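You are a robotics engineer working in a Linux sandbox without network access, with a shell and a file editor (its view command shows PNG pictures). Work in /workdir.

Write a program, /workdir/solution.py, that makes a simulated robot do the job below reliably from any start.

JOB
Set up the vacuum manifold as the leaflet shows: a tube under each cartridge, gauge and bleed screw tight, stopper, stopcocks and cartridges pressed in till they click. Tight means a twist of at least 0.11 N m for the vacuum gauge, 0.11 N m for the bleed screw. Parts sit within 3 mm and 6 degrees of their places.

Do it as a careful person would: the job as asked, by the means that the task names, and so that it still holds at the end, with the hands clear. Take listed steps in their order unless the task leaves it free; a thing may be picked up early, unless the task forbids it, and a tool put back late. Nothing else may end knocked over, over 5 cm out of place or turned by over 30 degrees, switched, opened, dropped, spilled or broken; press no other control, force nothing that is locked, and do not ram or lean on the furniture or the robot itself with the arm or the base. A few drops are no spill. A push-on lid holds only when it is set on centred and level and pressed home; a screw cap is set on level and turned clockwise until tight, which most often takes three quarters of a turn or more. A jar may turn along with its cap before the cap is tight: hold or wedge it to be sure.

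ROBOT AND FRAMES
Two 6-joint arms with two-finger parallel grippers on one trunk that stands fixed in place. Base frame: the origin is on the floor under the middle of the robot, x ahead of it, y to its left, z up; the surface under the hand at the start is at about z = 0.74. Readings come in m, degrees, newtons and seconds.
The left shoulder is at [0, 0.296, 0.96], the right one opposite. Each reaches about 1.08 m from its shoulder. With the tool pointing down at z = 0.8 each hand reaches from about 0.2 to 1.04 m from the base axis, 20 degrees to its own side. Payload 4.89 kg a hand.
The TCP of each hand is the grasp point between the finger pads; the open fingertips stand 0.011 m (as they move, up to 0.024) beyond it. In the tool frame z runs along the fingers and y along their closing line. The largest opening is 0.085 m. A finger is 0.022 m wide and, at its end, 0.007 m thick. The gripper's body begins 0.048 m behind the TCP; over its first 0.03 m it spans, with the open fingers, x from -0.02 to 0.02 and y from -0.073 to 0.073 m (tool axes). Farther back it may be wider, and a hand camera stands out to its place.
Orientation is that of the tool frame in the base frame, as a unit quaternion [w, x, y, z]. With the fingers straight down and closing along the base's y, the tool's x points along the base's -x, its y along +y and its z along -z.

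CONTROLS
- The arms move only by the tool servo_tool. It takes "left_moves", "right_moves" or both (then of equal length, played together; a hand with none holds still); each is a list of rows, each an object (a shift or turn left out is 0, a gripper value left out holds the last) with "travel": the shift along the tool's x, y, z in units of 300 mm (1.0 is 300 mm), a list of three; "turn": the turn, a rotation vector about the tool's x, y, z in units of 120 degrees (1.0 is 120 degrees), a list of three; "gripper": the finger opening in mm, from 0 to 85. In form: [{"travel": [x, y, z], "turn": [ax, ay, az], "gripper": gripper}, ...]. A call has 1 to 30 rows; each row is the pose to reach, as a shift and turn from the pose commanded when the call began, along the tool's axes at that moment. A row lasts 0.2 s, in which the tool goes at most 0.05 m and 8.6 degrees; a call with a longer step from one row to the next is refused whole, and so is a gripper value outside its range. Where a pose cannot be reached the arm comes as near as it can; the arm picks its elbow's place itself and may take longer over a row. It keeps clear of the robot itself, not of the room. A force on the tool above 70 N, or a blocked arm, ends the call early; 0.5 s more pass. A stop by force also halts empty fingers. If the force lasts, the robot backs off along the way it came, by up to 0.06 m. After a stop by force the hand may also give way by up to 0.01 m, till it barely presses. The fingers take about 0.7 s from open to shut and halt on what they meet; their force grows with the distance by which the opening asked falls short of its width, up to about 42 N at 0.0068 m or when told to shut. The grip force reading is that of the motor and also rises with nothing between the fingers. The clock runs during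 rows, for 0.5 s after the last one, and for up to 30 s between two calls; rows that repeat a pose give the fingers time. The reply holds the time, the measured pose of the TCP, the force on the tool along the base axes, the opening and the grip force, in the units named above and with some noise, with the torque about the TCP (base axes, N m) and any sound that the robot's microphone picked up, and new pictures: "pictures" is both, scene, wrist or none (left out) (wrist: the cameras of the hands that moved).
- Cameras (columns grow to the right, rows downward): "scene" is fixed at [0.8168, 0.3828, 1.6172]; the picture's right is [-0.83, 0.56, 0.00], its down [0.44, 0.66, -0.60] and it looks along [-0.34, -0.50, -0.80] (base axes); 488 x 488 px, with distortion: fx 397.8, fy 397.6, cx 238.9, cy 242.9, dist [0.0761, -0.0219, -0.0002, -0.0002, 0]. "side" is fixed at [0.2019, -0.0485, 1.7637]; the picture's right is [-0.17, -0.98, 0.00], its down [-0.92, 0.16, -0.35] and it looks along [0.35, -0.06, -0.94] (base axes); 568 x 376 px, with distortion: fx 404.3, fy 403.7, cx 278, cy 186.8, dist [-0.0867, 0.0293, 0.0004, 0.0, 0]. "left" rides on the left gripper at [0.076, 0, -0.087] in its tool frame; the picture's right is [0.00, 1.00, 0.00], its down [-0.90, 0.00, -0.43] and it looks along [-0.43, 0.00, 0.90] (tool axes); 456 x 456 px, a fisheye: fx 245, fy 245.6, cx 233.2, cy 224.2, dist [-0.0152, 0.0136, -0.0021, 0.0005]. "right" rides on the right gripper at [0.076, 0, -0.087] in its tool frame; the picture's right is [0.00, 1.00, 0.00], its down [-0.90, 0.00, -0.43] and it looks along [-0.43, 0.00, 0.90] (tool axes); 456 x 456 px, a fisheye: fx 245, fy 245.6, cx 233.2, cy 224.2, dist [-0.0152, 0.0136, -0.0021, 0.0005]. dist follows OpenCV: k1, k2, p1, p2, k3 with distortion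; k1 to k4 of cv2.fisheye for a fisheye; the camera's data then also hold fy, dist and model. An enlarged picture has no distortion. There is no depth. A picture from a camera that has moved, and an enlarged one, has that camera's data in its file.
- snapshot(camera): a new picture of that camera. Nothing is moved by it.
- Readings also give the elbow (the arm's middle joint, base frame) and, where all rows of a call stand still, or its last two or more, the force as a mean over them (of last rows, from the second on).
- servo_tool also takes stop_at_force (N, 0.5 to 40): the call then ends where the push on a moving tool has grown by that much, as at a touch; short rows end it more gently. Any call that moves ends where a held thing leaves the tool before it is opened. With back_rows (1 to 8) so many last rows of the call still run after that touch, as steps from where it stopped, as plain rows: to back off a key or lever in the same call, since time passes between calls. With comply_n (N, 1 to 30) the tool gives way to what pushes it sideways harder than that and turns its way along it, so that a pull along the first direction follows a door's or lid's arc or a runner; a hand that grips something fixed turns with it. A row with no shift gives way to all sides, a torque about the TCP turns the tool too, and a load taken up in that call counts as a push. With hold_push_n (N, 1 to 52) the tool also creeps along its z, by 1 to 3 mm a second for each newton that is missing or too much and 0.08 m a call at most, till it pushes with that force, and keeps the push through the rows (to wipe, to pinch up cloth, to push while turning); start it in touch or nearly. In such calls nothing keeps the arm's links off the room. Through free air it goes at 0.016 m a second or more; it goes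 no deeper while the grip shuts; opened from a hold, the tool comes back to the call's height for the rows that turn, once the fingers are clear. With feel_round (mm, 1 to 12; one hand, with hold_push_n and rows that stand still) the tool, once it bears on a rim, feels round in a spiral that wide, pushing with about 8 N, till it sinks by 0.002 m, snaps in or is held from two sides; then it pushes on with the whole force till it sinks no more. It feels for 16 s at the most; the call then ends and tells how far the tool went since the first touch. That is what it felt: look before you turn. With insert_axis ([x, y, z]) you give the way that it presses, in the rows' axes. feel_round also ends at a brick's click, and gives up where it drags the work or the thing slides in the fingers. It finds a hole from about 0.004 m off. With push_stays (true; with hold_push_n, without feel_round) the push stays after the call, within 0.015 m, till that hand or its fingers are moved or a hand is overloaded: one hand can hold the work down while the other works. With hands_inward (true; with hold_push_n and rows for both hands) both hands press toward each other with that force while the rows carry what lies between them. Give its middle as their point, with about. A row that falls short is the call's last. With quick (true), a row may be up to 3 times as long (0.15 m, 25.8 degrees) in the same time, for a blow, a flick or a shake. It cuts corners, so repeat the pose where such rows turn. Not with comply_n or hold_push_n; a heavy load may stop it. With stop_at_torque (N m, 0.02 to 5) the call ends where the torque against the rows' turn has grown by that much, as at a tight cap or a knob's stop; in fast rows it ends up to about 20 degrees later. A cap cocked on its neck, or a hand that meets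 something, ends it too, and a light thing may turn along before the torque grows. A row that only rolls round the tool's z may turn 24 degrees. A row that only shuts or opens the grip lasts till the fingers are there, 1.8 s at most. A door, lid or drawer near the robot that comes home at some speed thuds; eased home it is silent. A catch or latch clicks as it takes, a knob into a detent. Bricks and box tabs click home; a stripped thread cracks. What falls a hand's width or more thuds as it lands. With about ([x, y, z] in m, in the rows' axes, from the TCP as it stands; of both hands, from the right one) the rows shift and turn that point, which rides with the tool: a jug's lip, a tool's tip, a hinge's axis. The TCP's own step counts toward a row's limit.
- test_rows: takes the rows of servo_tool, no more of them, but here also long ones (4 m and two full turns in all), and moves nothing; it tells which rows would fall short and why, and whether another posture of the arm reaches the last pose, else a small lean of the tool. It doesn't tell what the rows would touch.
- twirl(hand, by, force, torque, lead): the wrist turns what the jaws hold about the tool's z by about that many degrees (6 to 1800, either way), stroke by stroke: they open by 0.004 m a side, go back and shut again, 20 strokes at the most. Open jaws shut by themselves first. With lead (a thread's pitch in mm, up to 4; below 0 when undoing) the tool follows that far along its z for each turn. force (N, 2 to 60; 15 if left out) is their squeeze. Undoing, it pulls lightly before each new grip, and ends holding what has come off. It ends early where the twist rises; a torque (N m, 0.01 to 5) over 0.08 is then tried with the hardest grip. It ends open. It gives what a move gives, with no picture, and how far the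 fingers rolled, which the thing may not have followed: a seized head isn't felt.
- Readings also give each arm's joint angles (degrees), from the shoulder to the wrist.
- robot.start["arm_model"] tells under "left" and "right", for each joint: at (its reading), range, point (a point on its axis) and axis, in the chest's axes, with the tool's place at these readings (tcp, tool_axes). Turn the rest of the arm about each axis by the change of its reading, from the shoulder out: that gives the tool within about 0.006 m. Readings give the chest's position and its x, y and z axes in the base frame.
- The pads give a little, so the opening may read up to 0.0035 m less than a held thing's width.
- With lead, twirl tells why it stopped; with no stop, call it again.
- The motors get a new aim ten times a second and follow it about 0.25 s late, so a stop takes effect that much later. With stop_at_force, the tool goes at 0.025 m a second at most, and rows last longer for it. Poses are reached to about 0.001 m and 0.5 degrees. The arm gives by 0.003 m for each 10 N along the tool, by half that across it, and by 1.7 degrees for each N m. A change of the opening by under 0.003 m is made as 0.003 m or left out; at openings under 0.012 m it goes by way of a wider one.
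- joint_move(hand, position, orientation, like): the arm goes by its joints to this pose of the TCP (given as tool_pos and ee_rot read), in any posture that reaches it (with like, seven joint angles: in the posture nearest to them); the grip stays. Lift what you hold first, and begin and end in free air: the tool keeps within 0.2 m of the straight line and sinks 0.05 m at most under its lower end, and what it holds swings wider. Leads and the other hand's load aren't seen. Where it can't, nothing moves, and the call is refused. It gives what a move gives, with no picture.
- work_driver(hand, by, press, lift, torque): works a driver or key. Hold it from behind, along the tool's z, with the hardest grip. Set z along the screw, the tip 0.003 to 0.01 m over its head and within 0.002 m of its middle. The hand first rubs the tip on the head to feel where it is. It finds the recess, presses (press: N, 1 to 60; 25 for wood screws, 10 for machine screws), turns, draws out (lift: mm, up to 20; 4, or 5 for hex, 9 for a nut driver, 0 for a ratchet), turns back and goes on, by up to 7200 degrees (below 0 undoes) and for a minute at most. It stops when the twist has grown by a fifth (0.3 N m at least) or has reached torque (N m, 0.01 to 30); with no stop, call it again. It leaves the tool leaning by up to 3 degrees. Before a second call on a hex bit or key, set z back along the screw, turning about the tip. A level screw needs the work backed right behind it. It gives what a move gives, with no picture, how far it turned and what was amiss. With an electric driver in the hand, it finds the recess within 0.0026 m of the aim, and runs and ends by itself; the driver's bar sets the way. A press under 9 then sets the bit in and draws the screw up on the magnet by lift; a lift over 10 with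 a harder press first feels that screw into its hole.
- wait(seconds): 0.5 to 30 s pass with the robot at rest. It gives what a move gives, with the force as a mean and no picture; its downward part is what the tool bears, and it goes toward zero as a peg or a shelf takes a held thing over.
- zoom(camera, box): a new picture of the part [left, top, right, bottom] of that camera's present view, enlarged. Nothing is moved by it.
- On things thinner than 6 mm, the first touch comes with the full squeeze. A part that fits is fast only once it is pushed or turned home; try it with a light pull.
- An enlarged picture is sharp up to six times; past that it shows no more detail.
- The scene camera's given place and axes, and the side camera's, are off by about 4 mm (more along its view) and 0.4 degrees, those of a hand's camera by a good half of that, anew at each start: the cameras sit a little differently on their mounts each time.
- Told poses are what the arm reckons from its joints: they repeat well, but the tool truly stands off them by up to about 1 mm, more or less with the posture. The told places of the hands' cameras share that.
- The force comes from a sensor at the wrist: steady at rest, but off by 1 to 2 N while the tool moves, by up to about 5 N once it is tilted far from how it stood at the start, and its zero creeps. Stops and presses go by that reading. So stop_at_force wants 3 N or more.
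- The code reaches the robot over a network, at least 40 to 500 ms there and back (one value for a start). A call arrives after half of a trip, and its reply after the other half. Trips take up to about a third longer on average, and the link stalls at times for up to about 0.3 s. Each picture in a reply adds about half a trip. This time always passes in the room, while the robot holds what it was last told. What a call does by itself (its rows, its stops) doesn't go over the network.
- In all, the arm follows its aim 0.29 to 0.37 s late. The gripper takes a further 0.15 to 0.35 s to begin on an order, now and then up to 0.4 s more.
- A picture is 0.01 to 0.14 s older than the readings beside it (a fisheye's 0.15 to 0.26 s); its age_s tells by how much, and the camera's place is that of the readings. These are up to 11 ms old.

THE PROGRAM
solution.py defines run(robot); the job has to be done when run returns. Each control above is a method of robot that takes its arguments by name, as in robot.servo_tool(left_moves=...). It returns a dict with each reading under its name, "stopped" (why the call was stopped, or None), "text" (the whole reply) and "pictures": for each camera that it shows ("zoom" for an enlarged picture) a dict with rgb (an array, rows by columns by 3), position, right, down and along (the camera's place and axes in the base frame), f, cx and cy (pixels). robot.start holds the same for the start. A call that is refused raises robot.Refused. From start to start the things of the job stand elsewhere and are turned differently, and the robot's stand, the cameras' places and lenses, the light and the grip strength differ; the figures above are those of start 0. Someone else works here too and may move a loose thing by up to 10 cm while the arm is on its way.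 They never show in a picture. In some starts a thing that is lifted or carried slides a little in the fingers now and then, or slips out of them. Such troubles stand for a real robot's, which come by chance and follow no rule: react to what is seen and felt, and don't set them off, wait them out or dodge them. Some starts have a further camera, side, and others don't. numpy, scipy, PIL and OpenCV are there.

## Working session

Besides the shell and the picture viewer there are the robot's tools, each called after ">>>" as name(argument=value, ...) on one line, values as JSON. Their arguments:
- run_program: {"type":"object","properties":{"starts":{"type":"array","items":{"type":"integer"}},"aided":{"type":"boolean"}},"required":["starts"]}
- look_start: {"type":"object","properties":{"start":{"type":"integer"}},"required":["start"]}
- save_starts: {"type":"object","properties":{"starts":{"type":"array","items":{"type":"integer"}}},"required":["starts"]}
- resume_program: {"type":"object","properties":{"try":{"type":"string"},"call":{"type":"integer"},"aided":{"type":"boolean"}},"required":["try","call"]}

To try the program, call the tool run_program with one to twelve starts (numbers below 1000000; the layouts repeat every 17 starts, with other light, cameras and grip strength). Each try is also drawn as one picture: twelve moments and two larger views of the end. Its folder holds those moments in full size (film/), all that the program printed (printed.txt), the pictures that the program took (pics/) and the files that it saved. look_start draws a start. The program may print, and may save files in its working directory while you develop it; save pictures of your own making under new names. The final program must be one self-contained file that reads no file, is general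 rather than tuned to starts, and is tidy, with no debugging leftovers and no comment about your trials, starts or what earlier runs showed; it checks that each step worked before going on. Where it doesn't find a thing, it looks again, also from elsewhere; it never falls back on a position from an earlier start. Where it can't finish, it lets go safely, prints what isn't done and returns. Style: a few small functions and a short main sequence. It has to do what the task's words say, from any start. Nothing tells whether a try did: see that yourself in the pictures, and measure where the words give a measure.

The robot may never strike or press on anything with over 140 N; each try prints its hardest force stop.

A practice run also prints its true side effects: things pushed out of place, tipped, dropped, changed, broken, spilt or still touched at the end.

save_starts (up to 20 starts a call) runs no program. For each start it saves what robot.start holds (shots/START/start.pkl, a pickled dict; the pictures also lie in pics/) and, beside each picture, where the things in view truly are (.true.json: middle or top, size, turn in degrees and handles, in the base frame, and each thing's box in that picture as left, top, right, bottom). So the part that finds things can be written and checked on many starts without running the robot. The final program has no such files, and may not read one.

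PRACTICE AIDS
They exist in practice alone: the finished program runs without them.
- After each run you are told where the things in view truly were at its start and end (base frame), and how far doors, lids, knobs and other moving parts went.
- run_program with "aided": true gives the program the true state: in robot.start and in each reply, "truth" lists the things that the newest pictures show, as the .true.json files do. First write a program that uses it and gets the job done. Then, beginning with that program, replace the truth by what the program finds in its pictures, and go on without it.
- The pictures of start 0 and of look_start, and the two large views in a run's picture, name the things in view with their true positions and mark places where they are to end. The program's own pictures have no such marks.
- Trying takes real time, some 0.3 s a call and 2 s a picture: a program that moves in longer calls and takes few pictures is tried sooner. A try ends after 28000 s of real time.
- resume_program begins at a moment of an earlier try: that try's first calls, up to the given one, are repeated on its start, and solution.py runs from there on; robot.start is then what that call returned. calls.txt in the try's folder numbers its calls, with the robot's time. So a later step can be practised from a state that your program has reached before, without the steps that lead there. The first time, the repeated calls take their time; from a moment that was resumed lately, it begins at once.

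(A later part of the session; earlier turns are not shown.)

```bash
cd /workdir && cat src/c_see.py src/d_models.py
```

```text
# ---------------------------------------------------------------- pictures and edge fitting

HUES = {"red": 0, "yellow": 45, "green": 135, "blue": 222, "purple": 272}


class View:
    """An enlarged picture with the place of its camera."""

    def __init__(self, picture, hand, distance):
        axes = np.column_stack([picture[name] for name in ("right", "down", "along")])
        self.eye = spot(hand.tool, *hand.eye)
        self.frame = pose(Rotation.from_matrix(axes).as_matrix(), self.eye)
        self.told = pose(self.frame[:3, :3], np.multiply(picture["position"], 1000))  # DEV
        self.hand, self.distance = hand, distance
        self.hand_solids = placed(gripper(round(hand.gap)), hand.tool)[:10]
        self.focal, self.middle = picture["f"], np.array([picture["cx"], picture["cy"]])
        self.rgb = cv2.GaussianBlur(picture["rgb"].astype(np.float32), (0, 0), 0.8)
        self.size = np.array(self.rgb.shape[1::-1])
        keep(self, picture)  # DEV

    def project(self, points):
        local = (points - self.eye) @ self.frame[:3, :3]
        return self.middle + self.focal * local[..., :2] / np.maximum(local[..., 2:], 1)

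    def rays(self, pixels):
        slopes = (np.reshape(pixels, (-1, 2)) - self.middle) / self.focal
        return unit(np.column_stack([slopes, np.ones(len(slopes))]) @ self.frame[:3, :3].T)

    def on_level(self, pixels, height):
        rays = self.rays(pixels)
        return self.eye + rays * ((height - self.eye[2]) / np.minimum(rays[:, 2:], -1e-3))

    def shows(self, points, margin=2):
        pixels = self.project(points)
        return np.all((pixels >= margin) & (pixels < self.size - 1 - margin), axis=-1)

    def sample(self, image, points):
        pixels = self.project(points).astype(np.float32)
        return cv2.remap(image, pixels[..., 0], pixels[..., 1], cv2.INTER_LINEAR, borderMode=cv2.BORDER_REPLICATE)

    def paints(self):
        """For each paint, how surely each pixel has it. White and black are told by the surroundings."""
        balanced = self.rgb / np.median(self.rgb[::4, ::4], axis=(0, 1))
        hue = cv2.cvtColor(balanced, cv2.COLOR_RGB2HSV)[..., 0]
        vivid = np.clip((np.ptp(balanced, axis=2) / (balanced.max(2) + 0.15) - 0.27) / 0.14, 0, 1)
        maps = {name: vivid * (np.abs((hue - middle + 180) % 360 - 180) < 25) for name, middle in HUES.items()}
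        grey = np.log(balanced.mean(2) + 0.1)
        window = int(min(11 * self.focal / self.distance, 41))
        grey -= cv2.resize(ndimage.median_filter(grey[4::8, 4::8], window), grey.shape[::-1])
        maps["white"] = np.clip(grey / 0.22, 0, 1) * (1 - vivid)
        maps["black"] = np.clip((-grey - 0.2) / 0.45, 0, 1) * (1 - vivid)
        return maps

    def covered(self, points, solids):
        """Which of the points lie behind these solids."""
        return np.any([np.zeros(len(points), bool), *(solid.hides(points, self.eye) for solid in solids)], axis=0)


# An edge is a row of point, tangent and contrast: 1 where the left side, seen from above, is the
# brighter one, -1 where it is the darker one, 0 where it may be either.

def circle(x, y, z, radius, contrast, count=24):
    angles = np.arange(count) * 2 * np.pi / count
    cos, sin, one = np.cos(angles), np.sin(angles), np.ones(count)
    return np.column_stack([x + radius * cos, y + radius * sin, z * one, -sin, cos, 0 * one, contrast * one])


def segment(start, end, contrast, spacing=5):
    length = norm(np.subtract(end, start))
    count = max(2, int(length / spacing))
    points = np.add(start, np.outer((np.arange(count) + 0.5) / count, np.subtract(end, start)))
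    return np.column_stack([points, np.tile([*np.subtract(end, start) / length, contrast], (count, 1))])


def rectangle(x, y, z, contrast, spacing=5):
    corners = [(x[0], y[0], z), (x[1], y[0], z), (x[1], y[1], z), (x[0], y[1], z)]
    return np.vstack([segment(a, b, contrast, spacing) for a, b in zip(corners, corners[1:] + corners[:1])])


def measure_edges(view, edges, frame, span, hiders=()):
    """Looks across each edge for its place: points, normals, offsets and strengths (0 to 1)."""
    points, tangents = apply(frame, edges[:, :3]), edges[:, 3:6] @ frame[:3, :3].T
    seen = view.shows(points)
    seen[seen] = ~view.covered(points[seen], [*hiders, *view.hand_solids])
    points, tangents, contrast = points[seen], tangents[seen], edges[seen, 6:]
    if not len(points):
        return points, points, np.zeros(0), np.zeros(0)
    normals = unit(np.cross(points - view.eye, tangents))
    pixel = norm(frame[:3, 3] - view.eye) / view.focal
    reach = max(span, 1.5 * pixel)
    step = max(0.5 * pixel, reach / 12)
    offsets = np.arange(-int(reach / step) - 4, int(reach / step) + 5) * step
    profiles = view.sample(view.rgb, points[:, None] + normals[:, None] * offsets[:, None])
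    slopes = ndimage.gaussian_filter1d(profiles, 1.2, axis=1, order=1) * max(1, 1.3 * pixel / step)
    rise = np.sqrt((slopes ** 2).mean(2)) * ((contrast == 0) | (contrast * slopes.sum(2) < 0))
    peaks = (rise >= np.roll(rise, 1, 1)) & (rise >= np.roll(rise, -1, 1)) & (np.abs(offsets) <= reach)
    strength = peaks * rise / (rise + 0.025 * (profiles.mean(2) + 25))
    best = np.clip(np.argmax(strength * (1 - 0.4 * (offsets / reach) ** 2), axis=1), 1, len(offsets) - 2)
    rows = np.arange(len(points))
    left, top, right = (rise[rows, best + k] for k in (-1, 0, 1))
    fine = np.clip((right - left) / np.maximum(2 * (2 * top - left - right), 1e-9), -0.5, 0.5)
    return points, normals, offsets[best] + fine * step, strength[rows, best]


def robust_solve(matrix, offsets, strengths, scale, stiffness, pull=0):
    solution = np.zeros(matrix.shape[1])
    for width in (2 * scale, scale, scale, scale / 2):
        weighted = matrix.T * (strengths / (1 + ((offsets - matrix @ solution) / width) ** 2)) ** 2
        solution = np.linalg.solve(weighted @ matrix + np.diag(stiffness), weighted @ offsets + pull)
    return solution


def motion_rows(frame, points, normals):
    """How far each edge moves for a small shift (mm) and turn (degrees) of the frame in its own axes."""
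    arms, normals = apply(inv(frame), points), normals @ frame[:3, :3]
    return np.column_stack([normals, np.radians(np.cross(arms, normals))])


def nudged(frame, step):
    return frame @ shift(*step[:3]) @ turn(step[3:], 1)


# How far a pose may be off, in mm along its axes and degrees about them.
UPRIGHT, ON_LEVEL, ANY_WAY = (9, 9, 5, 0, 0, 20), (9, 9, 0, 0, 0, 20), (9, 9, 9, 20, 20, 30)


def fit(views, model, frame, slack, spans=(4, 2.5, 1.5, 0.8, 0.5), hiders=(), axes=None):
    """Moves a model till its edges lie on those of the pictures. Gives its pose and a score of 0 to 1.

    The slack counts in the given axes. A round part may also seem a little thicker or thinner than it is.
    """
    axes = frame if axes is None else axes
    offset = inv(axes) @ frame
    stiffness, moved = (0.4 / np.maximum([*slack, 0.3 * isinstance(model, Part)], 1e-4)) ** 2, np.zeros(7)
    for span in spans:
        found = [measure_edges(view, model.edges(view, frame), frame, span, hiders) for view in views]
        points, normals, offsets, strengths = (np.concatenate(column) for column in zip(*found))
        if len(points) < 12:
            return frame, 0
        swell = np.sum(unit(apply(inv(frame), points) * (1, 1, 0)) * (normals @ frame[:3, :3]), axis=1)
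        matrix = np.column_stack([motion_rows(axes, points, normals), swell])
        step = robust_solve(matrix, offsets, strengths, max(span / 2, 0.3), stiffness, -stiffness * moved)
        axes, moved = nudged(axes, step[:6]), moved + (*step[:6], 0)
        frame = axes @ offset
    fit.swell = step[6]  # DEV
    pixel = max(norm(frame[:3, 3] - view.eye) / view.focal for view in views)
    return frame, np.mean(strengths / (1 + ((offsets - matrix @ step) / max(0.3, 0.8 * pixel)) ** 4))


def search(view, model, frames, cell=1.5):
    """Slides a model about from each of these poses over a picture laid flat. Gives the poses found, best first."""
    height = spot(frames[0], *model.middle)[2]
    corners = view.on_level(np.array([(0, 0), (1, 0), (0, 1), (1, 1)]) * view.size, height)[:, :2]
    low = np.maximum(corners.min(0), view.eye[:2] - 400)
    shape = [fft.next_fast_len(int(n)) for n in (np.minimum(corners.max(0), view.eye[:2] + 400) - low) / cell + 1]
    grid = np.dstack([*(np.indices(shape) * cell + low[:, None, None]), np.full(shape, height)])
    flatten = cv2.GaussianBlur(np.log(view.sample(view.rgb, grid) + 25).mean(2), (0, 0), 0.7)
    slope = np.gradient(flatten, axis=0) + 1j * np.gradient(flatten, axis=1)
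    field = fft.fft2(slope / (np.abs(slope) + 0.04) * view.shows(grid, 4))
    found = []
    for frame in frames:
        marks = np.vstack([model.middle, model.marks[:, :3]])
        places = view.on_level(view.project(apply(frame, marks)), height)[:, :2]
        cells = np.rint((places[1:] - places[0]) / cell).astype(int) % shape
        stamp = np.zeros(shape, np.complex64)
        np.add.at(stamp, tuple(cells.T), model.marks[:, 3:6] @ frame[:2, :3].T @ (1j, -1) * model.marks[:, 6])
        scores = fft.ifft2(field * fft.fft2(stamp).conj()).real
        middle = spot(frame, *model.middle)
        peak = view.on_level(view.project(grid[np.unravel_index(scores.argmax(), shape)]), middle[2])[0]
        found.append((scores.max(), shift(*peak - middle) @ frame))
    return [frame for _, frame in sorted(found, key=lambda item: -item[0])]
# ---------------------------------------------------------------- the things
# Large things have x along their row of holes (gauge end first), y away from the printed numbers
# and their origin in the middle of their underside. Small parts have z along their axis and their
# origin at the tip of their stem.

TABLE = 740
TIGHT = 0.17
PORTS = np.arange(-70, 71, 28)
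TUBE_SEATS = np.arange(-76, 77, 38)
BOSS = 119
RIM = 97
ROUND = range(0, 360, 15)
LEANS, SLANTS = (0, 15, -15, 30, -30), (45, -45, 60, -60)

# A grasp is the tool's pose in a thing's frame, the width gripped, the opening to come with, a cost
# and what it is good for: to "seat" the thing, to "pass" it to the other hand or only to "shift" it.
Grasp = namedtuple("Grasp", "pose width opening cost use")

# A seat is the thing that carries it, the pose on that, the turns about z that are as good, and the
# height over it from which the way leads straight down.
Seat = namedtuple("Seat", "carrier pose yaws rise")


def from_above(tip, width, opening, cost=0, yaws=ROUND, leans=(0,), aside=0):
    """Grasps with the fingertips at this point; at yaw 0 they close along the thing's y."""
    return [Grasp(flat(*tip, yaw) @ DOWN @ turn(Y, lean) @ shift(aside, 0, -fingertip(width)), width, opening,
                  cost + abs(lean), "seat") for lean in leans for yaw in yaws]


class Pads:
    """The edges of a hand's own finger pads, by which its camera is calibrated."""

    def edges(self, view, frame):
        tip, lines = fingertip(view.hand.gap), []
        for side in (1, -1):
            y = side * view.hand.gap / 2
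            lines += [segment((11, y + 1.75 * side, tip - 35), (11, y + 1.75 * side, tip - 4), -side, 1),
                      segment((11, y + 6.85 * side, tip - 35), (11, y + 6.85 * side, tip - 4), side, 1),
                      segment((10.4, y + 0.5 * side, tip - 1), (10.4, y + 6 * side, tip - 1), side, 0.4),
                      segment((-11, y, tip - 28), (-11, y, tip - 5), side, 1),
                      segment((-7, y, tip), (7, y, tip), side, 1)]
        return np.vstack(lines)


class Fixture:
    """A large thing.

    marks are edges on one level, to search by. slab (half length, half width, low, high, contrast)
    is a block whose outline shows. glances are the points to look at for an exact measure, and
    sure is the least score of a fit that is believed.
    """

    def __init__(self, name, solids, marks, more=(), slab=None, glass=(), glances=(), sure=0.5, tops=(), seat=None):
        self.name, self.opaque, self.solids = name, solids, [*solids, *glass]
        self.marks, self.more, self.slab = np.vstack(marks), more, slab
        self.glances, self.sure, self.tops, self.seat = glances, sure, tops, seat
        self.middle = np.array([0, 0, self.marks[0, 2]])

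    def edges(self, view, frame):
        lines = [self.marks, *self.more]
        if self.slab:
            x, y, low, high, contrast = self.slab
            corners = np.array([(-x, -y), (x, -y), (x, y), (-x, y)])
            eye = spot(inv(frame), *view.eye)[:2]
            for a, b in zip(corners, np.roll(corners, -1, 0)):
                z = low if (eye - a) @ (a + b) > 0 else high
                lines.append(segment((*a, z), (*b, z), contrast, min(5, norm(b - a) / 30)))
        lines = np.vstack(lines)
        return lines[~view.covered(apply(frame, lines[:, :3]), placed(self.opaque, frame))]


def tube_stand(count):
    """The tube stand with tubes left in its last seats."""
    rims = [circle(x, 0, 79, radius, side) for x in TUBE_SEATS[5 - count:] for radius, side in ((8, 1), (6.9, -1))]
    holes = [circle(x, 0, 32, 8.8, -1) for x in TUBE_SEATS[:5 - count]]
    marks, more = (rims, holes) if count > 2 else (holes, rims)
    return Fixture("tube stand", [box((-99, 99), (-25, 25), (0, 32))], marks, more, slab=(99, 25, 0.3, 31.7, 0), sure=0.42)


TANK = Fixture(
    "tank", [box((-149, 149), (-50, 50), (0, 4))],
    [rectangle((-135.7, -95.3), (-48.8, -38.8), 4, 1, 1.5), rectangle((-149, 149), (-50, 50), 4, -1, 8)],
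    slab=(149, 50, 0.3, 3.7, -1), glances=[(-105, -45, 4), (105, -45, 4)], sure=0.33,
    glass=[box((-143.5, 143.5), (-36.5, 36.5), (4, 9)), box((143.5, 170), (-7, 7), (10, 40))]
    + [box((-143.5, 143.5), (32.5 * side, 36.5 * side), (9, RIM)) for side in (1, -1)]
    + [box((139.5 * side, 143.5 * side), (-36.5, 36.5), (9, RIM)) for side in (1, -1)])
RACK = Fixture(
    "rack", [box((-98, 98), (-14, 14), (0, 45)), box((-138, 138), (-14, 14), (0, 4)),
             box((-104, -98), (-31, 31), (0, 76)), box((98, 104), (-31, 31), (0, 76))],
    [circle(x, 0, 45, 8.5, -1) for x in PORTS]
    + [segment((-90 * side, -13.9 * side, 45), (90 * side, -13.9 * side, 45), 1, 8) for side in (1, -1)],
    [rectangle((x - 3, x + 3), (-31, 31), 75.8, 0, 4) for x in (-101, 101)]
    + [segment((-90, y, 0.2), (90, y, 0.2), 0, 6) for y in (-13.9, 13.9)],
    glances=[(-55, 0, 45), (55, 0, 45)], seat=Seat(TANK, shift(z=9), (0, 180), 100),
    tops=[grasp for x in (-101, 101) for grasp in from_above((x, 0, 53), 6, 26, 0, (90, -90), LEANS + SLANTS)])
LID = Fixture(
    "lid", [box((-145, 145), (-38, 38), (6, 13.5)), box((-139, 139), (-32, 32), (0, 6)),
            box((-88, 88), (-13, 13), (13.5, 29.8)), cylinder(10, 13.5, 25.8, -BOSS), cylinder(10, 13.5, 25.8, BOSS)],
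    [circle(x, 0, 30, 10.9, -1, 32) for x in PORTS[:5]] + [circle(x, 0, 30, 4.35, 1, 8) for x in PORTS[:5]],
    [circle(PORTS[5], 0, 28.9, 2.3, -1, 12)] + [circle(x, 0, 25.7, 9.9, 0, 20) for x in (-BOSS, BOSS)],
    slab=(145, 38, 6.3, 13.2, 0), glances=[(-65, 0, 30), (65, 0, 30)], seat=Seat(TANK, shift(z=91), (0,), 20),
    tops=from_above((0, 0, 16.5), 26, 46, 0, (0, 180)) + from_above((0, 0, 19), 26, 46, 0, (0, 180), LEANS[1:]))
WIDE_HOLES = [(0, -48, 12), (80, -48, 12)]
PLATE = Fixture(
    "parts plate", [box((-98.5, 98.5), (-72.5, 66.5), (0, 12))],
    [circle(x, y, 12, 3, -1, 10) for x in range(-80, 81, 40) for y in (48, 0)]
    + [circle(-80, -48, 12, 3, -1, 10)] + [circle(*hole, 5.5, -1, 12) for hole in WIDE_HOLES])
STAND = tube_stand(5)

# The places on the large things where holes and marks look like small parts.
LOOKALIKES = {PLATE: [cylinder(2, 11, 13).at(shift(x, y)) for x, y, _ in WIDE_HOLES],
              LID: [box((-90, 60), (-13, 13), (28, 31)), cylinder(7, 13, 26, -BOSS), cylinder(7, 13, 26, BOSS)],
              **{fixture: fixture.opaque for fixture in (TANK, RACK, STAND)}}


def surroundings(plate):
    """The walls, the window sill, the leaflets and the other kit, which stand round the parts plate."""
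    leaflets = [box((0, 10), y, (0, 312)).at(shift(x) @ turn(Y, 30))
                for x, y in ((146, (-271, 149)), (119, (730, 1150)))]
    return placed([box((-900, 700), (-400, -278), (0, 1500)), box((350, 700), (-400, 1600), (0, 1500)),
                   box((272, 400), (191, 1600), (160, 208)), box((-95, 100), (612, 760), (0, 65)),
                   box((-190, 100), (815, 1200), (0, 130)), *leaflets], shift(*plate[:3, 3]))


class Part:
    """A small part made of sections (radius, low, high, paint) and perhaps a fin.

    tops are the grasps by which it is put into its seat; holds are the stretches (low, high, width)
    by which it can be picked up from the side. lie is its tilt when it lies on the table.
    """

    def __init__(self, name, sections, seat, tops, holds, fin=None, more=(), sure=0.45, lie=90):
        self.name, self.sections, self.seat, self.tops, self.holds, self.fin = name, sections, seat, tops, holds, fin
        self.solids = self.opaque = [cylinder(*section[:3]) for section in sections] + [fin] * bool(fin)
        self.paints = [section[3] for section in sections] + [sections[-1][3]] * bool(fin)
        self.length, self.sure, self.lie = sections[-1][2], sure, lie
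        self.middle = np.array([0, 0, self.length / 2])
        self.glances = [self.middle]
        self.rims = np.vstack([*more, *(circle(0, 0, z, radius - 0.2, 0, int(4 * radius + 8))
                                        for radius, low, high, _ in sections for z in (high - 0.15, low + 0.15)[:1 + (high - low > 1.5)])])

    def edges(self, view, frame):
        eye = spot(inv(frame), *view.eye)
        lines = [self.rims]
        for radius, low, high, _ in self.sections:
            spread = np.arccos(min(1, radius / np.hypot(eye[0], eye[1])))
            for angle in np.arctan2(eye[1], eye[0]) + np.array([spread, -spread]):
                x, y = radius * np.cos(angle), radius * np.sin(angle)
                if high - low > 3 and spread > 0.5:
                    lines.append(segment((x, y, low + 1), (x, y, high - 1), 0, 1.2))
        if self.fin:
            (x, _, z), (dx, dy, dz) = self.fin.frame[:3, 3], self.fin.half - 0.2
            for y in (-dy, dy):
                corners = [(x - dx, y, z - dz), (x + dx, y, z - dz), (x + dx, y, z + dz), (x - dx, y, z + dz)]
                lines += [segment(a, b, 0, 1) for a, b in zip(corners, corners[1:])]
        lines = np.vstack(lines)
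        return lines[~view.covered(apply(frame, lines[:, :3]), placed(self.solids, frame))]


STEM = (2.15, 0, 9)
TUBES = [Part(f"tube {number}", [(6, 0, 3, "white"), (8, 3, 52, "white"), (8, 52, 68, "white"), (8.1, 68, 75, "white")],
              Seat(RACK, shift(x, 0, 4.5), ROUND, 95), from_above((0, 0, 55), 16, 28) + from_above((0, 0, 64), 16, 28, 40),
              [(4, 30, 16), (25, 52, 16), (50, 75, 16)], more=[circle(0, 0, 75, 6.9, -1, 32)], sure=0.3)
         for number, x in enumerate(PORTS[:5], 1)]
THREAD = [(4.5, 0, 9, "yellow"), (8, 9, 17, "yellow")]
GAUGE = Part("gauge", [*THREAD, (20.1, 17, 35, "steel"), (18.3, 35, 36.2, "white")],
             Seat(LID, shift(-BOSS, 0, 17), ROUND, 22),
             from_above((0, 0, 22), 40, 56, leans=LEANS) + from_above((0, 0, 28), 40, 56, 40)
             + from_above((0, 0, 18), 40, 54, leans=SLANTS), [(9, 15.8, 16), (17, 36, 40)])
BLEED = Part("bleed screw", [*THREAD, (14.1, 17, 31, "yellow")], Seat(LID, shift(BOSS, 0, 17), ROUND, 22),
             from_above((0, 0, 19), 28, 43, leans=LEANS) + from_above((0, 0, 24), 28, 43, 40)
             + from_above((0, 0, 16), 28, 42, leans=SLANTS), [(9, 15.8, 16), (17, 31, 28)])
STOPPER = Part("stopper", [(*STEM, "black"), (6.5, 9, 25, "black")], Seat(LID, shift(PORTS[5], 0, 21), ROUND, 20),
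               from_above((0, 0, 13), 13, 25) + from_above((0, 0, 18), 13, 25, 40), [(0, 7.5, 4.3), (9, 25, 13)])
STOPCOCKS = [Part(f"{colour} stopcock", [(*STEM, "white"), (6.5, 9, 35, colour)], Seat(LID, flat(x, 0, 21, -90), (0,), 20),
                  from_above((3.5, 0, 17), 20, 32, 0, (90, -90)) + from_above((0, 0, 29), 13, 23, 60),
                  [(0, 7.5, 4.3), (29, 35, 13)], box((6, 13.5), (-2, 2), (12, 28)), [circle(0, 0, 33.6, 2.4, -1, 16)])
             for colour, x in zip(HUES, PORTS)]
CARTRIDGES = [Part(f"{colour} cartridge", [(*STEM, "white"), (7.75, 9, 27, "white"), (7.75, 27, 68.5, colour),
                                           (7.75, 68.5, 71, "white"), (10.5, 71, 73, "white")],
                   Seat(LID, shift(x, 0, 47), ROUND, 20),
                   from_above((0, 0, 37), 15.5, 29, leans=(-45,), aside=-6) + from_above((0, 0, 44), 15.5, 27, 20, leans=(-45,), aside=1),
                   [(9, 28, 15.5), (9, 19, 15.5), (0, 7.5, 4.3), (25, 47, 15.5), (46, 68, 15.5)],
                   more=[circle(0, 0, 73, 6.7, 0, 24)], lie=87.5)
              for colour, x in zip(HUES, PORTS)]
SCREWS = [GAUGE, BLEED]
FITTINGS = [*SCREWS, STOPPER, *STOPCOCKS, *CARTRIDGES]
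```

```bash
cd /workdir && cat src/e_find.py src/f_bench.py
```

```text
# ---------------------------------------------------------------- finding things in a picture

LOOSE, RESTING = (3, 3, 2.5, 12, 12, 15), (5, 5, 1, 0.5, 0.5, 15)
BLOBS = {"white": (9, 350, 3600), "black": (6, 70, 700)}


def middle_of(thing, frame):
    return spot(frame, *thing.middle)


def sight_fixture(view, fixture, level):
    """The score and pose of a large thing that stands on this level."""
    best = 0, None
    centre, middle = shift(*fixture.marks[:, :3].mean(0)), view.on_level(view.middle, level)[0]
    guesses = search(view, fixture, [flat(*middle, yaw) for yaw in range(0, 360, 4)])[:3]
    guesses += [guesses[0] @ centre @ turn(Z, 180) @ inv(centre)] + [guesses[0] @ shift(x) for x in (-38, -28, 28, 38)]
    for guess in guesses:
        if view.shows(apply(guess, fixture.marks[:, :3])).mean() > 0.9:
            frame, score = fit([view], fixture, guess, ON_LEVEL, (5, 4, 2.5))
            frame, score = fit([view], fixture, frame, UPRIGHT, (2.5, 1.5, 1))
            frame = flat(*view.on_level(view.project(frame[:3, 3]), level)[0], yaw_of(frame))
            best = max(best, (score, frame), key=lambda item: item[0])
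    return best


def sight_fallen(view, fixture, dropped):
    """The score and pose of a large thing that fell from this pose and may lie askew on something."""
    x, y, _ = middle_of(fixture, dropped)
    frames = [flat(x, y, TABLE + fixture.middle[2] + height, yaw_of(dropped) + yaw) @ turn(Y, pitch)
              @ shift(*-fixture.middle) for height in (50, 0, 25, 75, 100) for yaw in range(-48, 49, 4)
              for pitch in range(-20, 21, 10)]
    fits = []
    for guess, roll in itertools.product(search(view, fixture, frames, 2)[:8], (0, 15, -15, 30, -30, 45, -45)):
        axes = guess @ shift(*fixture.middle) @ turn(X, roll)
        fits.append(fit([view], fixture, axes @ shift(*-fixture.middle), ANY_WAY, (7, 5, 4, 3, 2, 1.5, 1), axes=axes))
    frame, score = max(fits, key=lambda item: item[1])
    return score, frame


def blobs(view, paint, solids):
    """The points where patches of this paint lie on the solids."""
    least_width, least_area, most_area = BLOBS.get(paint, (3, 25, 4000))
    count, labels, _, _ = cv2.connectedComponentsWithStats(np.uint8(view.paints[paint] > 0.55))
    depth = cv2.distanceTransform(np.uint8(labels > 0), cv2.DIST_L2, 3)
    points = []
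    for label in np.unique(labels[depth > 1.5]):
        patch = labels == label
        ray, point = view.rays(np.argwhere(patch).mean(0)[::-1])[0], view.eye
        for _ in range(25):
            point = point + ray * clearance([point], solids, reach=100)
        pixel = norm(point - view.eye) / view.focal
        if 2 * depth[patch].max() * pixel > least_width and least_area < patch.sum() * pixel ** 2 < most_area:
            points.append(point)
    return points


@functools.cache
def attitudes(part):
    """The ways a part may stand, lie or lean, and whether each is one of rest on the table."""
    finned = bool(part.fin)
    ways = [(turn(Z, yaw) @ turn(Y, tilt), True) for tilt in (0, 180) for yaw in range(0, 360, 30 if finned else 360)]
    ways += [(turn(Z, yaw) @ turn(Y, part.lie) @ turn(Z, roll), True)
             for yaw in range(0, 360, 10) for roll in ((70, -70) if finned else (0,))]
    return ways + [(turn(Z, yaw) @ turn(Y, tilt) @ turn(Z, roll), False) for tilt in (25, 50, 72, 102, 125)
                   for yaw in range(0, 360, 15) for roll in ((90, 180, -90) if finned else (0,))]


def paint_template(outlines, paints, wanted):
    """A filter that answers with 1 to a part that shows just these outlines, and its top left corner."""
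    corner = np.floor(np.vstack(outlines).min(0)).astype(int) - 3
    labels = np.zeros((np.vstack(outlines).max(0) - corner + 4).astype(int)[::-1], np.uint8)
    for outline, paint in zip(outlines, paints):
        hull = cv2.convexHull(np.int32((outline - corner) * 8))
        cv2.fillConvexPoly(labels, hull, wanted.index(paint) + 1 if paint in wanted else 0, shift=3)
    layers, total = [], 1e-9
    for index, paint in enumerate(wanted, 1):
        inside = np.float32(labels == index)
        ring = cv2.dilate(inside, np.ones((3, 3), np.uint8), iterations=2) - inside
        weight = np.sqrt(inside.sum()) * (0.6 if paint == "white" else 1)
        layers.append(weight * (inside / (inside.sum() + 1e-6) - 0.7 * ring / (ring.sum() + 1e-6)))
        total += weight
    return np.float32(np.dstack(layers) / max(total, 8)), corner


def sight_part(view, part, point, reach=12, cell=1.25):
    """The score and pose of a small part that rests near this point."""
    wanted = sorted(set(part.paints) & set(view.paints))
    centre, scale = view.project(point), norm(point - view.eye) / view.focal / cell
    half = int((reach + 0.8 * part.length + 15) / cell)
    maps = cv2.GaussianBlur(np.dstack([view.paints[paint] for paint in wanted]), (0, 0), 0.4 / scale)
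    maps = cv2.warpAffine(maps, np.column_stack([np.eye(2) * scale, half - scale * centre]), (2 * half, 2 * half))
    shells = [skin([solid]) - part.middle for solid in part.solids]
    guesses = []
    for spin, at_rest in attitudes(part):
        turned = [apply(spin, shell) for shell in shells]
        in_hole = STEM[2] * (spin[2, 2] > 0.99 and point[2] > TABLE + 8)
        height = point[2] - in_hole - min(shell[:, 2].min() for shell in turned)
        middle = view.on_level(centre, height)[0]
        order = np.argsort([-norm(middle + shell.mean(0) - view.eye) for shell in turned])
        outlines = [(view.project(middle + turned[i]) - centre) * scale + half for i in order]
        template, corner = paint_template(outlines, [part.paints[i] for i in order], wanted)
        if max(template.shape) > 2 * half:
            continue
        _, match, _, place = cv2.minMaxLoc(cv2.matchTemplate(maps, template, cv2.TM_CCORR))
        guesses.append((match + 0.04 * at_rest, view.on_level(centre + (place - corner) / scale, height)[0], spin, at_rest))
    guesses.sort(key=lambda guess: -guess[0])
    found = []
    for match, middle, spin, at_rest in guesses:
        if match < max(0.3, guesses[0][0] - 0.15) or len(found) == 5:
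            break
        if all(spin[:3, 2] @ other[:3, 2] < 0.9 or part.fin and spin[:3, 0] @ other[:3, 0] < 0.5 or at_rest > rested
               for _, _, other, rested in found):
            frame, score = fit([view], part, shift(*middle) @ spin @ shift(*-part.middle), RESTING if at_rest else LOOSE,
                               (3, 2, 1.2, 0.8), axes=shift(*middle))
            found.append(((match + score + 0.04 * at_rest) / 2, frame, spin, at_rest))
    return max(found, key=lambda item: item[0], default=(0, None))[:2]
# ---------------------------------------------------------------- the bench


class Bench:
    """The two hands and what is known of the things round them.

    at holds the poses of the things that are found and not in a hand, lost the last poses of those
    that are missing. doubts are places where a part seemed to be but was not, and misses are the
    tool's poses in grasps that failed.
    """

    def __init__(self, robot):
        self.at, self.lost, self.seated, self.doubts, self.misses = {}, {}, [], [], []
        self.in_stand = list(TUBES)
        self.room = [box((200, 1500), (-900, 900), (0, 950))]
        self.hands = left, right = Hand(robot, "left", self.lost), Hand(robot, "right", self.lost)
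        left.other, right.other = right, left

    def solids(self, without=None, level=TABLE):
        things = [placed(thing.solids, frame) for thing, frame in self.at.items() if thing is not without]
        return [box((100, 1500), (-900, 1500), (0, level)), *self.room, *itertools.chain(*things)]

    def hiders(self, things):
        return [solid for thing in things if thing in self.at for solid in placed(thing.opaque, self.at[thing])]

    def fixed(self):
        """The solids that are not to be pushed."""
        return self.room + self.hiders(thing for thing in self.at if thing not in FITTINGS)

    def seat_of(self, thing):
        return self.at[thing.seat.carrier] @ thing.seat.pose

    def update(self, thing, frame):
        """Notes a thing's pose. What is assembled moves as one, and the stand carries its tubes."""
        group = [TANK, *self.seated]
        if thing in group and thing in self.at:
            change = frame @ inv(self.at[thing])
            self.at.update({member: change @ self.at[member] for member in group})
        if thing is STAND:
            self.at.update({tube: frame @ shift(x, 0, 4) for tube, x in zip(self.in_stand[::-1], TUBE_SEATS[::-1])})
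        self.at[thing] = frame

    def forget(self, thing, doubt):
        self.lost[thing] = self.at.pop(thing)
        self.doubts.append((thing, middle_of(thing, self.lost[thing]), doubt))

    def park(self, hand):
        if apart(hand.tool, hand.park) > 5:
            hand.travel(hand.park, self.solids())

    def go(self, hand, goal, gap=None):
        """Takes a hand to the goal, with the other one out of the way."""
        self.park(hand.other)
        hand.travel(goal, self.solids(), gap)

    def face(self, point, direction, distance):
        """Takes a hand's camera to where it sees a point from about this direction. Gives that hand, if any."""
        options = []
        for hand, spin, lean in itertools.product(self.hands, range(-150, 181, 30), (0, 0.25, 0.55)):
            along = unit(np.add(direction, lean * unit((point - hand.chain.base) * (1, 1, 0))))
            tool = (frame_along(along, -X, point) @ turn(Z, spin) @ shift(z=-distance) @ turn(Y, 4)
                    @ shift(*-CAMERA[:3, 3]))
            options.append((effort(hand, tool) + 120 * lean + 200 * bool(hand.thing), hand, tool))
        near = {hand: self.solids() + hand.other.body(hand.other.park) for hand in self.hands}
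        for _, hand, tool in sorted(options, key=lambda option: option[0]):
            if hand.arm_fits(tool, near[hand]) and hand.room_along([hand.chain.joints(tool)], near[hand], 85) > 20:
                self.go(hand, tool, None if hand.thing else 85)
                return hand
        return None

    def survey(self, focus, near=False):
        """Yields pictures of the table: from above, nearest to the focus first, then from the sides."""
        middle = self.at[PLATE][:3, 3] if PLATE in self.at else np.array([730, -330, TABLE])
        rows = (-90, 110, 310, 500) if PLATE in self.at else (0, 200)
        shots = [(focus, -Z, 300, 370)] * near
        for columns, direction in (((-150, 100), -Z), ((-300, -30, 230), (0.2, 0.3, -1)), ((-150, 100), (0.4, -0.3, -1))):
            places = sorted((middle + (x, y, 0) for x in columns for y in rows), key=lambda place: norm(place - focus))
            shots += [(place, direction, 400, 470) for place in places]
        for place, direction, distance, width in shots:
            hand = self.face(place, direction, distance)
            if hand:
                yield hand.look(place, width)


def effort(hand, tool):
    """A cost for how far a pose is from the hand's present one and from its own side."""
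    return 0.15 * angle_between(hand.tool, tool) + 0.03 * apart(hand.tool, tool) + 0.05 * apart(hand.park, tool)


def below(point):
    return np.array([point[0], point[1], TABLE])


def calibrate(bench):
    """Finds how each camera sits on its mount from the look of its own finger pads."""
    for hand in bench.hands:
        hand.travel(hand.park, bench.solids(), gap=50)
        hand.stay(3)
        view = hand.look(spot(hand.tool, z=5), 80)
        view.hand_solids = []
        frame, score = max((fit([view], Pads(), hand.tool @ shift(*guess), (9, 9, 9, 0, 0, 0), (4, 3, 2, 1.2, 0.8, 0.5, 0.4))
                            for guess in itertools.product((0, -4, 4), (0, -4, 4), (0, -6, 6))), key=lambda item: item[1])
        if score > 0.45:
            hand.eye = spot(inv(frame), *view.eye)
        note('mount', hand.eye, float(score))  # DEV


def find_fixtures(bench, wanted, focus, near=False):
    """Looks over the table until all these large things are found."""
    wanted = list(wanted)
    for count, view in enumerate(bench.survey(focus, near)):
        for fixture in list(wanted):
            model = tube_stand(len(bench.in_stand)) if fixture is STAND else fixture
            score, frame = sight_fixture(view, model, bench.at[fixture][2, 3] if fixture in bench.seated else TABLE)
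            if score < model.sure + 0.15 and fixture in bench.lost and count < 5:
                score, frame = max((score, frame), sight_fallen(view, model, bench.lost[fixture]), key=lambda s: s[0])
            note('sight', fixture.name, float(score), frame is not None and brief(frame))  # DEV
            if score > model.sure:
                wanted.remove(fixture)
                bench.update(fixture, frame)
        if not wanted:
            return
    raise Trouble(f"the {wanted[0].name} was not found")


def sightings(bench, view, parts):
    """The small parts that a picture seems to show, each as score, part and pose."""
    fixed = [thing for thing in bench.at if thing not in parts]
    ground = [box((0, 2000), (-2000, 2000), (0, TABLE)), *bench.room, *bench.hiders(fixed)]
    known = bench.hiders(thing for thing in fixed if isinstance(thing, Part))
    known += [solid for fixture, marks in LOOKALIKES.items() if fixture in bench.at for solid in placed(marks, bench.at[fixture])]
    found = []
    for paint in view.paints:
        suspects = [part for part in parts if paint in part.paints and (paint != "white" or part in (GAUGE, *TUBES))]
        for point in blobs(view, paint, ground) if suspects else ():
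            on_room = clearance([point], bench.room) < 3 and point[2] > TABLE + (40 if paint in HUES else 12)
            if on_room or clearance([point], known) < 4 or view.covered(point[None], view.hand_solids)[0]:
                continue
            for part in suspects:
                score, frame = sight_part(view, part, point)
                if score > 0:
                    score -= sum(doubt for other, place, doubt in bench.doubts
                                 if other is part and norm(middle_of(part, frame) - place) < 12)
                    found.append((score - 0.25 * (1 + unit(point - view.eye)[2]), part, frame))
    taken = []
    for score, part, frame in sorted(found, key=lambda item: -item[0]):
        if clearance([middle_of(part, frame)], taken) > 5:
            taken += placed(part.solids, frame)
            note('  sight', part.name, float(score), brief(frame))  # DEV
            yield score, part, frame


def find_parts(bench, wanted, focus, near=False):
    """Looks over the table until these small parts are surely found, or for a while if the first one is."""
    held = [hand.thing for hand in bench.hands]
    parts = [part for part in dict.fromkeys([*wanted, *FITTINGS]) if part not in bench.seated + held]
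    best = {part: 0.66 if part in bench.at else 0.52 for part in parts}
    for count, view in enumerate(bench.survey(focus, near), 1):
        for score, part, frame in list(sightings(bench, view, parts)):
            if score > best[part]:
                best[part], bench.at[part] = score, frame
        if all(best[part] >= 0.66 for part in wanted) or count >= 6 and wanted[0] in bench.at:
            return
    raise Trouble(f"the {wanted[0].name} was not found")


def find(bench, thing):
    """Finds a thing that is missing. A part that fell right over a hole is looked for in that first."""
    last = bench.at.get(thing, bench.lost.get(thing, bench.at[PLATE]))
    if isinstance(thing, Fixture):
        return find_fixtures(bench, [thing], below(middle_of(thing, last)), near=True)
    if thing in bench.in_stand:
        return find_fixtures(bench, [STAND], bench.at[STAND][:3, 3], near=True)
    holes = [bench.seat_of(thing)] + [bench.at[STAND] @ shift(x, 0, 4) for x in TUBE_SEATS if thing in TUBES]
    for hole in holes:
        if norm((last - hole)[:2, 3]) < 10 and last[2, 3] > hole[2, 3] + 1:
            bench.at[thing] = pose(last[:3, :3], hole[:3, 3])
            return None
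    return find_parts(bench, [thing], below(middle_of(thing, last)), near=last is not bench.at[PLATE])


def find_everything(bench):
    find_fixtures(bench, [PLATE], np.array([830, -400, TABLE]))
    bench.room = surroundings(bench.at[PLATE])
    find_fixtures(bench, [PLATE], bench.at[PLATE][:3, 3], near=True)
    plate = bench.at[PLATE]
    bench.room = surroundings(plate)
    find_fixtures(bench, [TANK, RACK, LID, STAND], plate[:3, 3] + (0, 330, 0))
    find_fixtures(bench, [STAND], bench.at[STAND][:3, 3], near=True)
    find_parts(bench, FITTINGS, plate[:3, 3])
```

```bash
cd /workdir && cat src/g_plan.py src/z_main.py
```

```text
# ---------------------------------------------------------------- choosing grasps

HOVER = 45


@functools.cache
def grasps_across(part, low, high, width):
    """Grasps on a stretch of a part that come from its +x side, square or at a slant."""
    pad = np.array([(x, 0, z) for x in range(-11, 12) for z in range(-37, 1)])
    girth = max(section[0] for section in part.sections) + 1.5
    free_from = max(spot(grasp.pose, z=fingertip(grasp.width))[2] for grasp in part.tops) - 1
    grasps = []
    for lean, depth in itertools.product(range(-90, 91, 15), (3, 4.5, 5.5, 7, 11, 15)):
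        slant = turn(Y, lean - 90)
        across, _, along = apply(slant, pad).T
        sink = -depth - across.min()
        beside, on_axis = along[np.abs(across + sink) < girth], along[np.abs(across + sink + 2.2) < 0.7]
        for offset in np.linspace(high - beside.max(), low + 1 - beside.min(), 2 if lean or high - low < 10 else 5):
            contact = min(high, on_axis.max() + offset) - max(low, on_axis.min() + offset)
            if contact > 4.5:
                grasps.append(Grasp(shift(sink, 0, offset) @ slant @ shift(z=-fingertip(width)), width, width + 10,
                                    40 / contact + 30 / min(depth, 8) + 30 / width,
                                    "pass" if beside.max() + offset < free_from else "shift"))
    return grasps


def grasps_by_ends(part):
    return [Grasp(shift(-depth, aside, part.length / 2) @ turn(Y, -90) @ turn(Z, 90) @ shift(z=-fingertip(part.length)),
                  part.length, min(85, part.length + 11), 10 + abs(aside) + 30 / depth, "shift")
            for depth in (3, 5, 7) for aside in (0, -4, 4, -7.5, 7.5)]


def grasps_over_fin(part):
    """Grasps across body and fin of a stopcock that rests on both."""
    square = [grasp for high in (22, 28, 31) for grasp in grasps_across(part, high - 15, high, 20)
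              if grasp.pose[0, 2] < -0.99 and spot(grasp.pose, z=fingertip(20))[0] < -5]
    return [grasp._replace(pose=turn(Z, roll * side) @ shift(y=-3.4 * side) @ grasp.pose, cost=grasp.cost + 40)
            for side in (1, -1) for roll in (110, 118, 102) for grasp in square]


def all_grasps(thing, frame):
    """The grasps on a thing that come from above as it lies."""
    grasps = list(thing.tops)
    if isinstance(thing, Part):
        up = np.degrees(np.arctan2(frame[2, 1], frame[2, 0]))
        rolls = ROUND[::2] if abs(frame[2, 2]) > 0.7 else (0, -12, 12, -25, 25, -40, 40)
        sides = [grasp for hold in thing.holds for grasp in grasps_across(thing, *hold)] + grasps_by_ends(thing)
        sides = [grasp._replace(pose=spin @ grasp.pose) for spin in (turn(Z, up + roll) for roll in rolls) for grasp in sides]
        sides += grasps_over_fin(thing) if thing.fin else []
        grasps += [grasp._replace(pose=grasp.pose @ flip) for flip in (np.eye(4), turn(Z, 180)) for grasp in sides]
    return [grasp for grasp in grasps if frame[2, :3] @ grasp.pose[:3, 2] < -0.6]


def grasp_room(thing, frame, grasp, solids):
    """The clearance of the fingers from other things as they come and shut; below 0 if they don't get there."""
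    tool, own = frame @ grasp.pose, placed(thing.solids, frame)
    least = gripper_room(tool, grasp.opening, solids)
    if least < 0 or gripper_room(tool, grasp.width + 1, own) < 0.2:
        return -1
    for back in (0, 8, 18, 30):
        if gripper_room(tool @ shift(z=-back), grasp.opening, own) < 1:
            return -1
        least = min(least, gripper_room(tool @ shift(z=-back), grasp.opening, solids))
    return least


def upright_over(part, frame, tool):
    """The pose nearest to the tool's in which the fingers point straight down round a part's top."""
    return frame_along(-Z, tool[:3, 0], spot(frame @ part.tops[0].pose))


def placement(bench, hand, thing, held, opening):
    """The best pose of the tool with the thing in its seat, or None. The camera looks along the row."""
    seat, solids = bench.seat_of(thing), bench.solids(without=thing)
    toward = bench.at[thing.seat.carrier][:3, 0] * (-1 if thing is BLEED else 1)
    tools = [seat @ turn(Z, yaw) @ inv(held) for yaw in thing.seat.yaws]
    tools.sort(key=lambda tool: angle_between(tool, hand.park) + 400 * norm(tool[:3, 0] - toward))
    for margin, tool in itertools.product((2.5, 0.5), tools):
        poses = [tool, shift(z=thing.seat.rise + 20) @ tool] + [upright_over(thing, seat, tool)] * (thing in SCREWS)
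        if all(hand.arm_fits(step, solids) for step in poses) and gripper_room(tool, opening, solids) > margin:
            return tool
    return None


def meeting(bench, giver, part, held, width, margin=1):
    """A grasp for the other hand and a pose of the part at which that can take it over, or None."""
    taker, giving, solids = giver.other, inv(held), bench.solids(without=part)
    fingers = placed(gripper(round(width)) + gripper(round(width + 10))[:4], giving)
    toward, tank = bench.at[part.seat.carrier][:3, 0], bench.at[TANK][:3, 3]
    options = []
    for grasp in part.tops:
        seated = bench.seat_of(part) @ grasp.pose
        options.append((grasp.cost + 25 * abs(grasp.pose[:3, 1] @ giving[:3, 1])
                        - (10 * seated[:3, 0] @ toward if part.fin else 0), grasp))
    for _, grasp in sorted(options, key=lambda option: option[0]):
        if (min(gripper_room(grasp.pose, gap, fingers) for gap in (grasp.width, grasp.opening)) < margin
                or gripper_room(grasp.pose, grasp.width + 1, part.solids) < 0.2
                or placement(bench, taker, part, inv(grasp.pose), grasp.opening) is None):
            continue
        facing = (giving[:3, 2] - grasp.pose[:3, 2]) * giver.chain.side
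        upright = inv(frame_along(facing, giving[:3, 2] + grasp.pose[:3, 2], part.middle))
        for height, ahead, roll, swing in itertools.product(
                (100, 150, 220), (-170, -230), (0, 25, -25, 60, -60, 90, -90, 180), (0, 25, -25)):
            place = np.array([tank[0] + ahead, -40, TABLE + height])
            frame = shift(*place) @ turn(Z, swing) @ turn(Y, -roll) @ frame_along(Y, -Z) @ upright
            give, take = frame @ giving, frame @ grasp.pose
            ends = [(giver, give), (giver, give @ shift(z=-HOVER)), (taker, take), (taker, take @ shift(z=-2 * HOVER))]
            if (all(hand.chain.reaches(tool) for hand, tool in ends)
                    and all(hand.arm_fits(tool, solids) and gripper_room(tool, 40, solids) > 20 for hand, tool in ends)
                    and taker.arm_fits(take, giver.body(give))):
                return grasp, frame
    return None


def choose_grasp(bench, thing):
    """The hand and the grasp that suit a thing best as it lies, if any."""
    frame = bench.at[thing]
    lowest = apply(frame, skin(thing.solids))[:, 2].min()
    level = lowest if isinstance(thing, Part) and abs(lowest - TABLE) < 4 else TABLE
    solids = bench.solids(without=thing, level=level - 0.5)
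    table, others = solids[:1], solids[1:]
    options = []
    for grasp in all_grasps(thing, frame):
        tool = frame @ grasp.pose
        if apply(tool, skin(gripper(round(grasp.width, 1))[:4]))[:, 2].min() > level + 0.8:
            missed = sum(apart(tool, miss) < 10 and angle_between(tool, miss) < 12 for miss in bench.misses)
            options += [(grasp.cost + effort(hand, tool) + 0.5 * (180 - tilt_of(tool)) + 30 * missed, hand, grasp)
                        for hand in bench.hands if hand.chain.reaches(tool)]
    options.sort(key=lambda option: option[0])
    near = {hand: solids + hand.other.body(hand.other.park) for hand in bench.hands}

    @functools.cache
    def room(index, opening):
        _, hand, grasp = options[index]
        tool, grasp = frame @ grasp.pose, grasp._replace(opening=opening)
        if not all(hand.arm_fits(tool @ shift(z=-back), near[hand]) for back in (0, HOVER)):
            return -1
        least = grasp_room(thing, frame, grasp, others) if gripper_room(tool, opening, table) > 1 else -1
        hover = hand.chain.joints(tool @ shift(z=-HOVER))
        return least if least > 0 and hand.room_along([hover], bench.solids(), opening + 10) > 2 else -1

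    for use, margin, narrower in (("seat", 2.5, 0), ("seat", 1, 0), ("pass", 2.5, 0), ("pass", 1.2, 0),
                                  ("shift", 2.5, 0), ("shift", 1.2, 0), ("shift", 1.2, 4.5)):
        for index, (_, hand, grasp) in enumerate(options):
            if use not in (grasp.use, "shift") or room(index, grasp.opening - narrower) < margin:
                continue
            if (use == "seat" and placement(bench, hand, thing, inv(grasp.pose), grasp.opening) is not None
                    or use == "pass" and meeting(bench, hand, thing, inv(grasp.pose), grasp.width) or use == "shift"):
                note('plan', thing.name, hand.name, use, 'w', grasp.width, 'less', narrower, 'room', float(room(index, grasp.opening - narrower)), brief(frame @ grasp.pose))  # DEV
                return hand, grasp._replace(use=use, opening=grasp.opening - narrower)
    return None, None


def freeing_moves(bench, part):
    """Moves along the table that take a part away from its neighbours, best first."""
    points = apply(bench.at[part], skin(part.solids))
    things = bench.solids(without=part)[1 + len(bench.room):]
    fixed = bench.fixed()

    def freedom(move):
        return min(clearance(points + move, things), 22) + clearance(points + move, bench.room, reach=150) / 5

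    moves = []
    for angle, length in itertools.product(range(0, 360, 15), (25, 50, 80, 110)):
        move = spot(turn(Z, angle), length)
        swept = points + np.linspace(0, move, 12)[:, None]
        if clearance(swept, fixed) > max(min(clearance(points, fixed), 1) - 2, -6) and freedom(move) > freedom(0) + 5:
            brush = min(clearance(swept, things), 0)
            moves.append((freedom(move) + 2 * brush - length / 10, move * min(1, 50 / length)))
    return [move for _, move in sorted(moves, key=lambda item: -item[0])]


def choose_push(bench, part):
    """A hand, its pose with the shut fingertips beside a part and a move that shoves that to a freer place, if any."""
    solids, fixed = bench.solids(without=part), bench.fixed()
    middle, points = middle_of(part, bench.at[part]), apply(bench.at[part], skin(part.solids))
    pokes = from_above((0, 0, 0), 0, 0) + from_above((0, 0, 0), 0, 0, leans=(20, 40), aside=11)
    tips = apply(np.array([poke.pose for poke in pokes]), skin(gripper(0)[:2]))
    for depth, move in itertools.product((3, -3.5), freeing_moves(bench, part)):
        way = unit(move)
        behind = ((middle - points) @ way)[np.abs((middle - points) @ np.cross(Z, way)) < 12].max()
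        options = []
        for poke, tip in zip(pokes, tips):
            tip = tip[tip[:, 2] < 14]
            tool = shift(*middle - depth * Z - way * (behind + (tip @ way).max() + 2.5)) @ poke.pose
            options += [(poke.cost + effort(hand, tool) + 30 * abs(tool[:3, 0] @ way), hand, tool) for hand in bench.hands]
        for _, hand, tool in sorted(options, key=lambda option: option[0]):
            steps = [tool @ shift(z=-HOVER)] + [shift(*move * share) @ tool for share in (0, 0.33, 0.67, 1.1)]
            if (all(map(hand.chain.reaches, steps)) and gripper_room(tool, 0, solids) > 1.2
                    and all(hand.arm_fits(step, solids) and gripper_room(step, 0, fixed) > 1.2 for step in steps)):
                note('push', part.name, hand.name, brief(tool), move)  # DEV
                return hand, tool, move
    return None
# ---------------------------------------------------------------- the job

STEPS = [(RACK, lay_in), *((tube, set_in) for tube in TUBES), (LID, lay_in), *((screw, screw_in) for screw in SCREWS),
         *((part, click_in) for part in (STOPPER, *STOPCOCKS, *CARTRIDGES))]
ATTEMPTS = 14


def do_step(bench, thing, fasten):
    if thing in bench.seated: return  # DEV
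    checkpoint(bench, thing)  # DEV
    for _ in range(ATTEMPTS):
        try:
            install(bench, thing, fasten)
        except Trouble as trouble:
            print(f"{thing.name}: {trouble}")
            note('TROUBLE', trouble)  # DEV
        if thing in bench.seated:
            return
    if thing in FITTINGS and not any(hand.thing for hand in bench.hands): return  # DEV
    raise Trouble(f"the {thing.name} could not be put in")


def withdraw(bench, hand):
    """Lays down what a hand still holds and takes it away."""
    try:
        if hand.thing:
            set_down(bench, hand)
        bench.park(hand)
    except Trouble as trouble:
        print(trouble)


def run(robot):
    bench = Bench(robot)
    try:
        calibrate(bench)
        find_everything(bench)
        for thing, fasten in STEPS:
            do_step(bench, thing, fasten)
    except Trouble as trouble:
        print("Stopped:", trouble)
    for hand in bench.hands:
        withdraw(bench, hand)
    print("Not done:", ", ".join(thing.name for thing, _ in STEPS if thing not in bench.seated) or "nothing")
```

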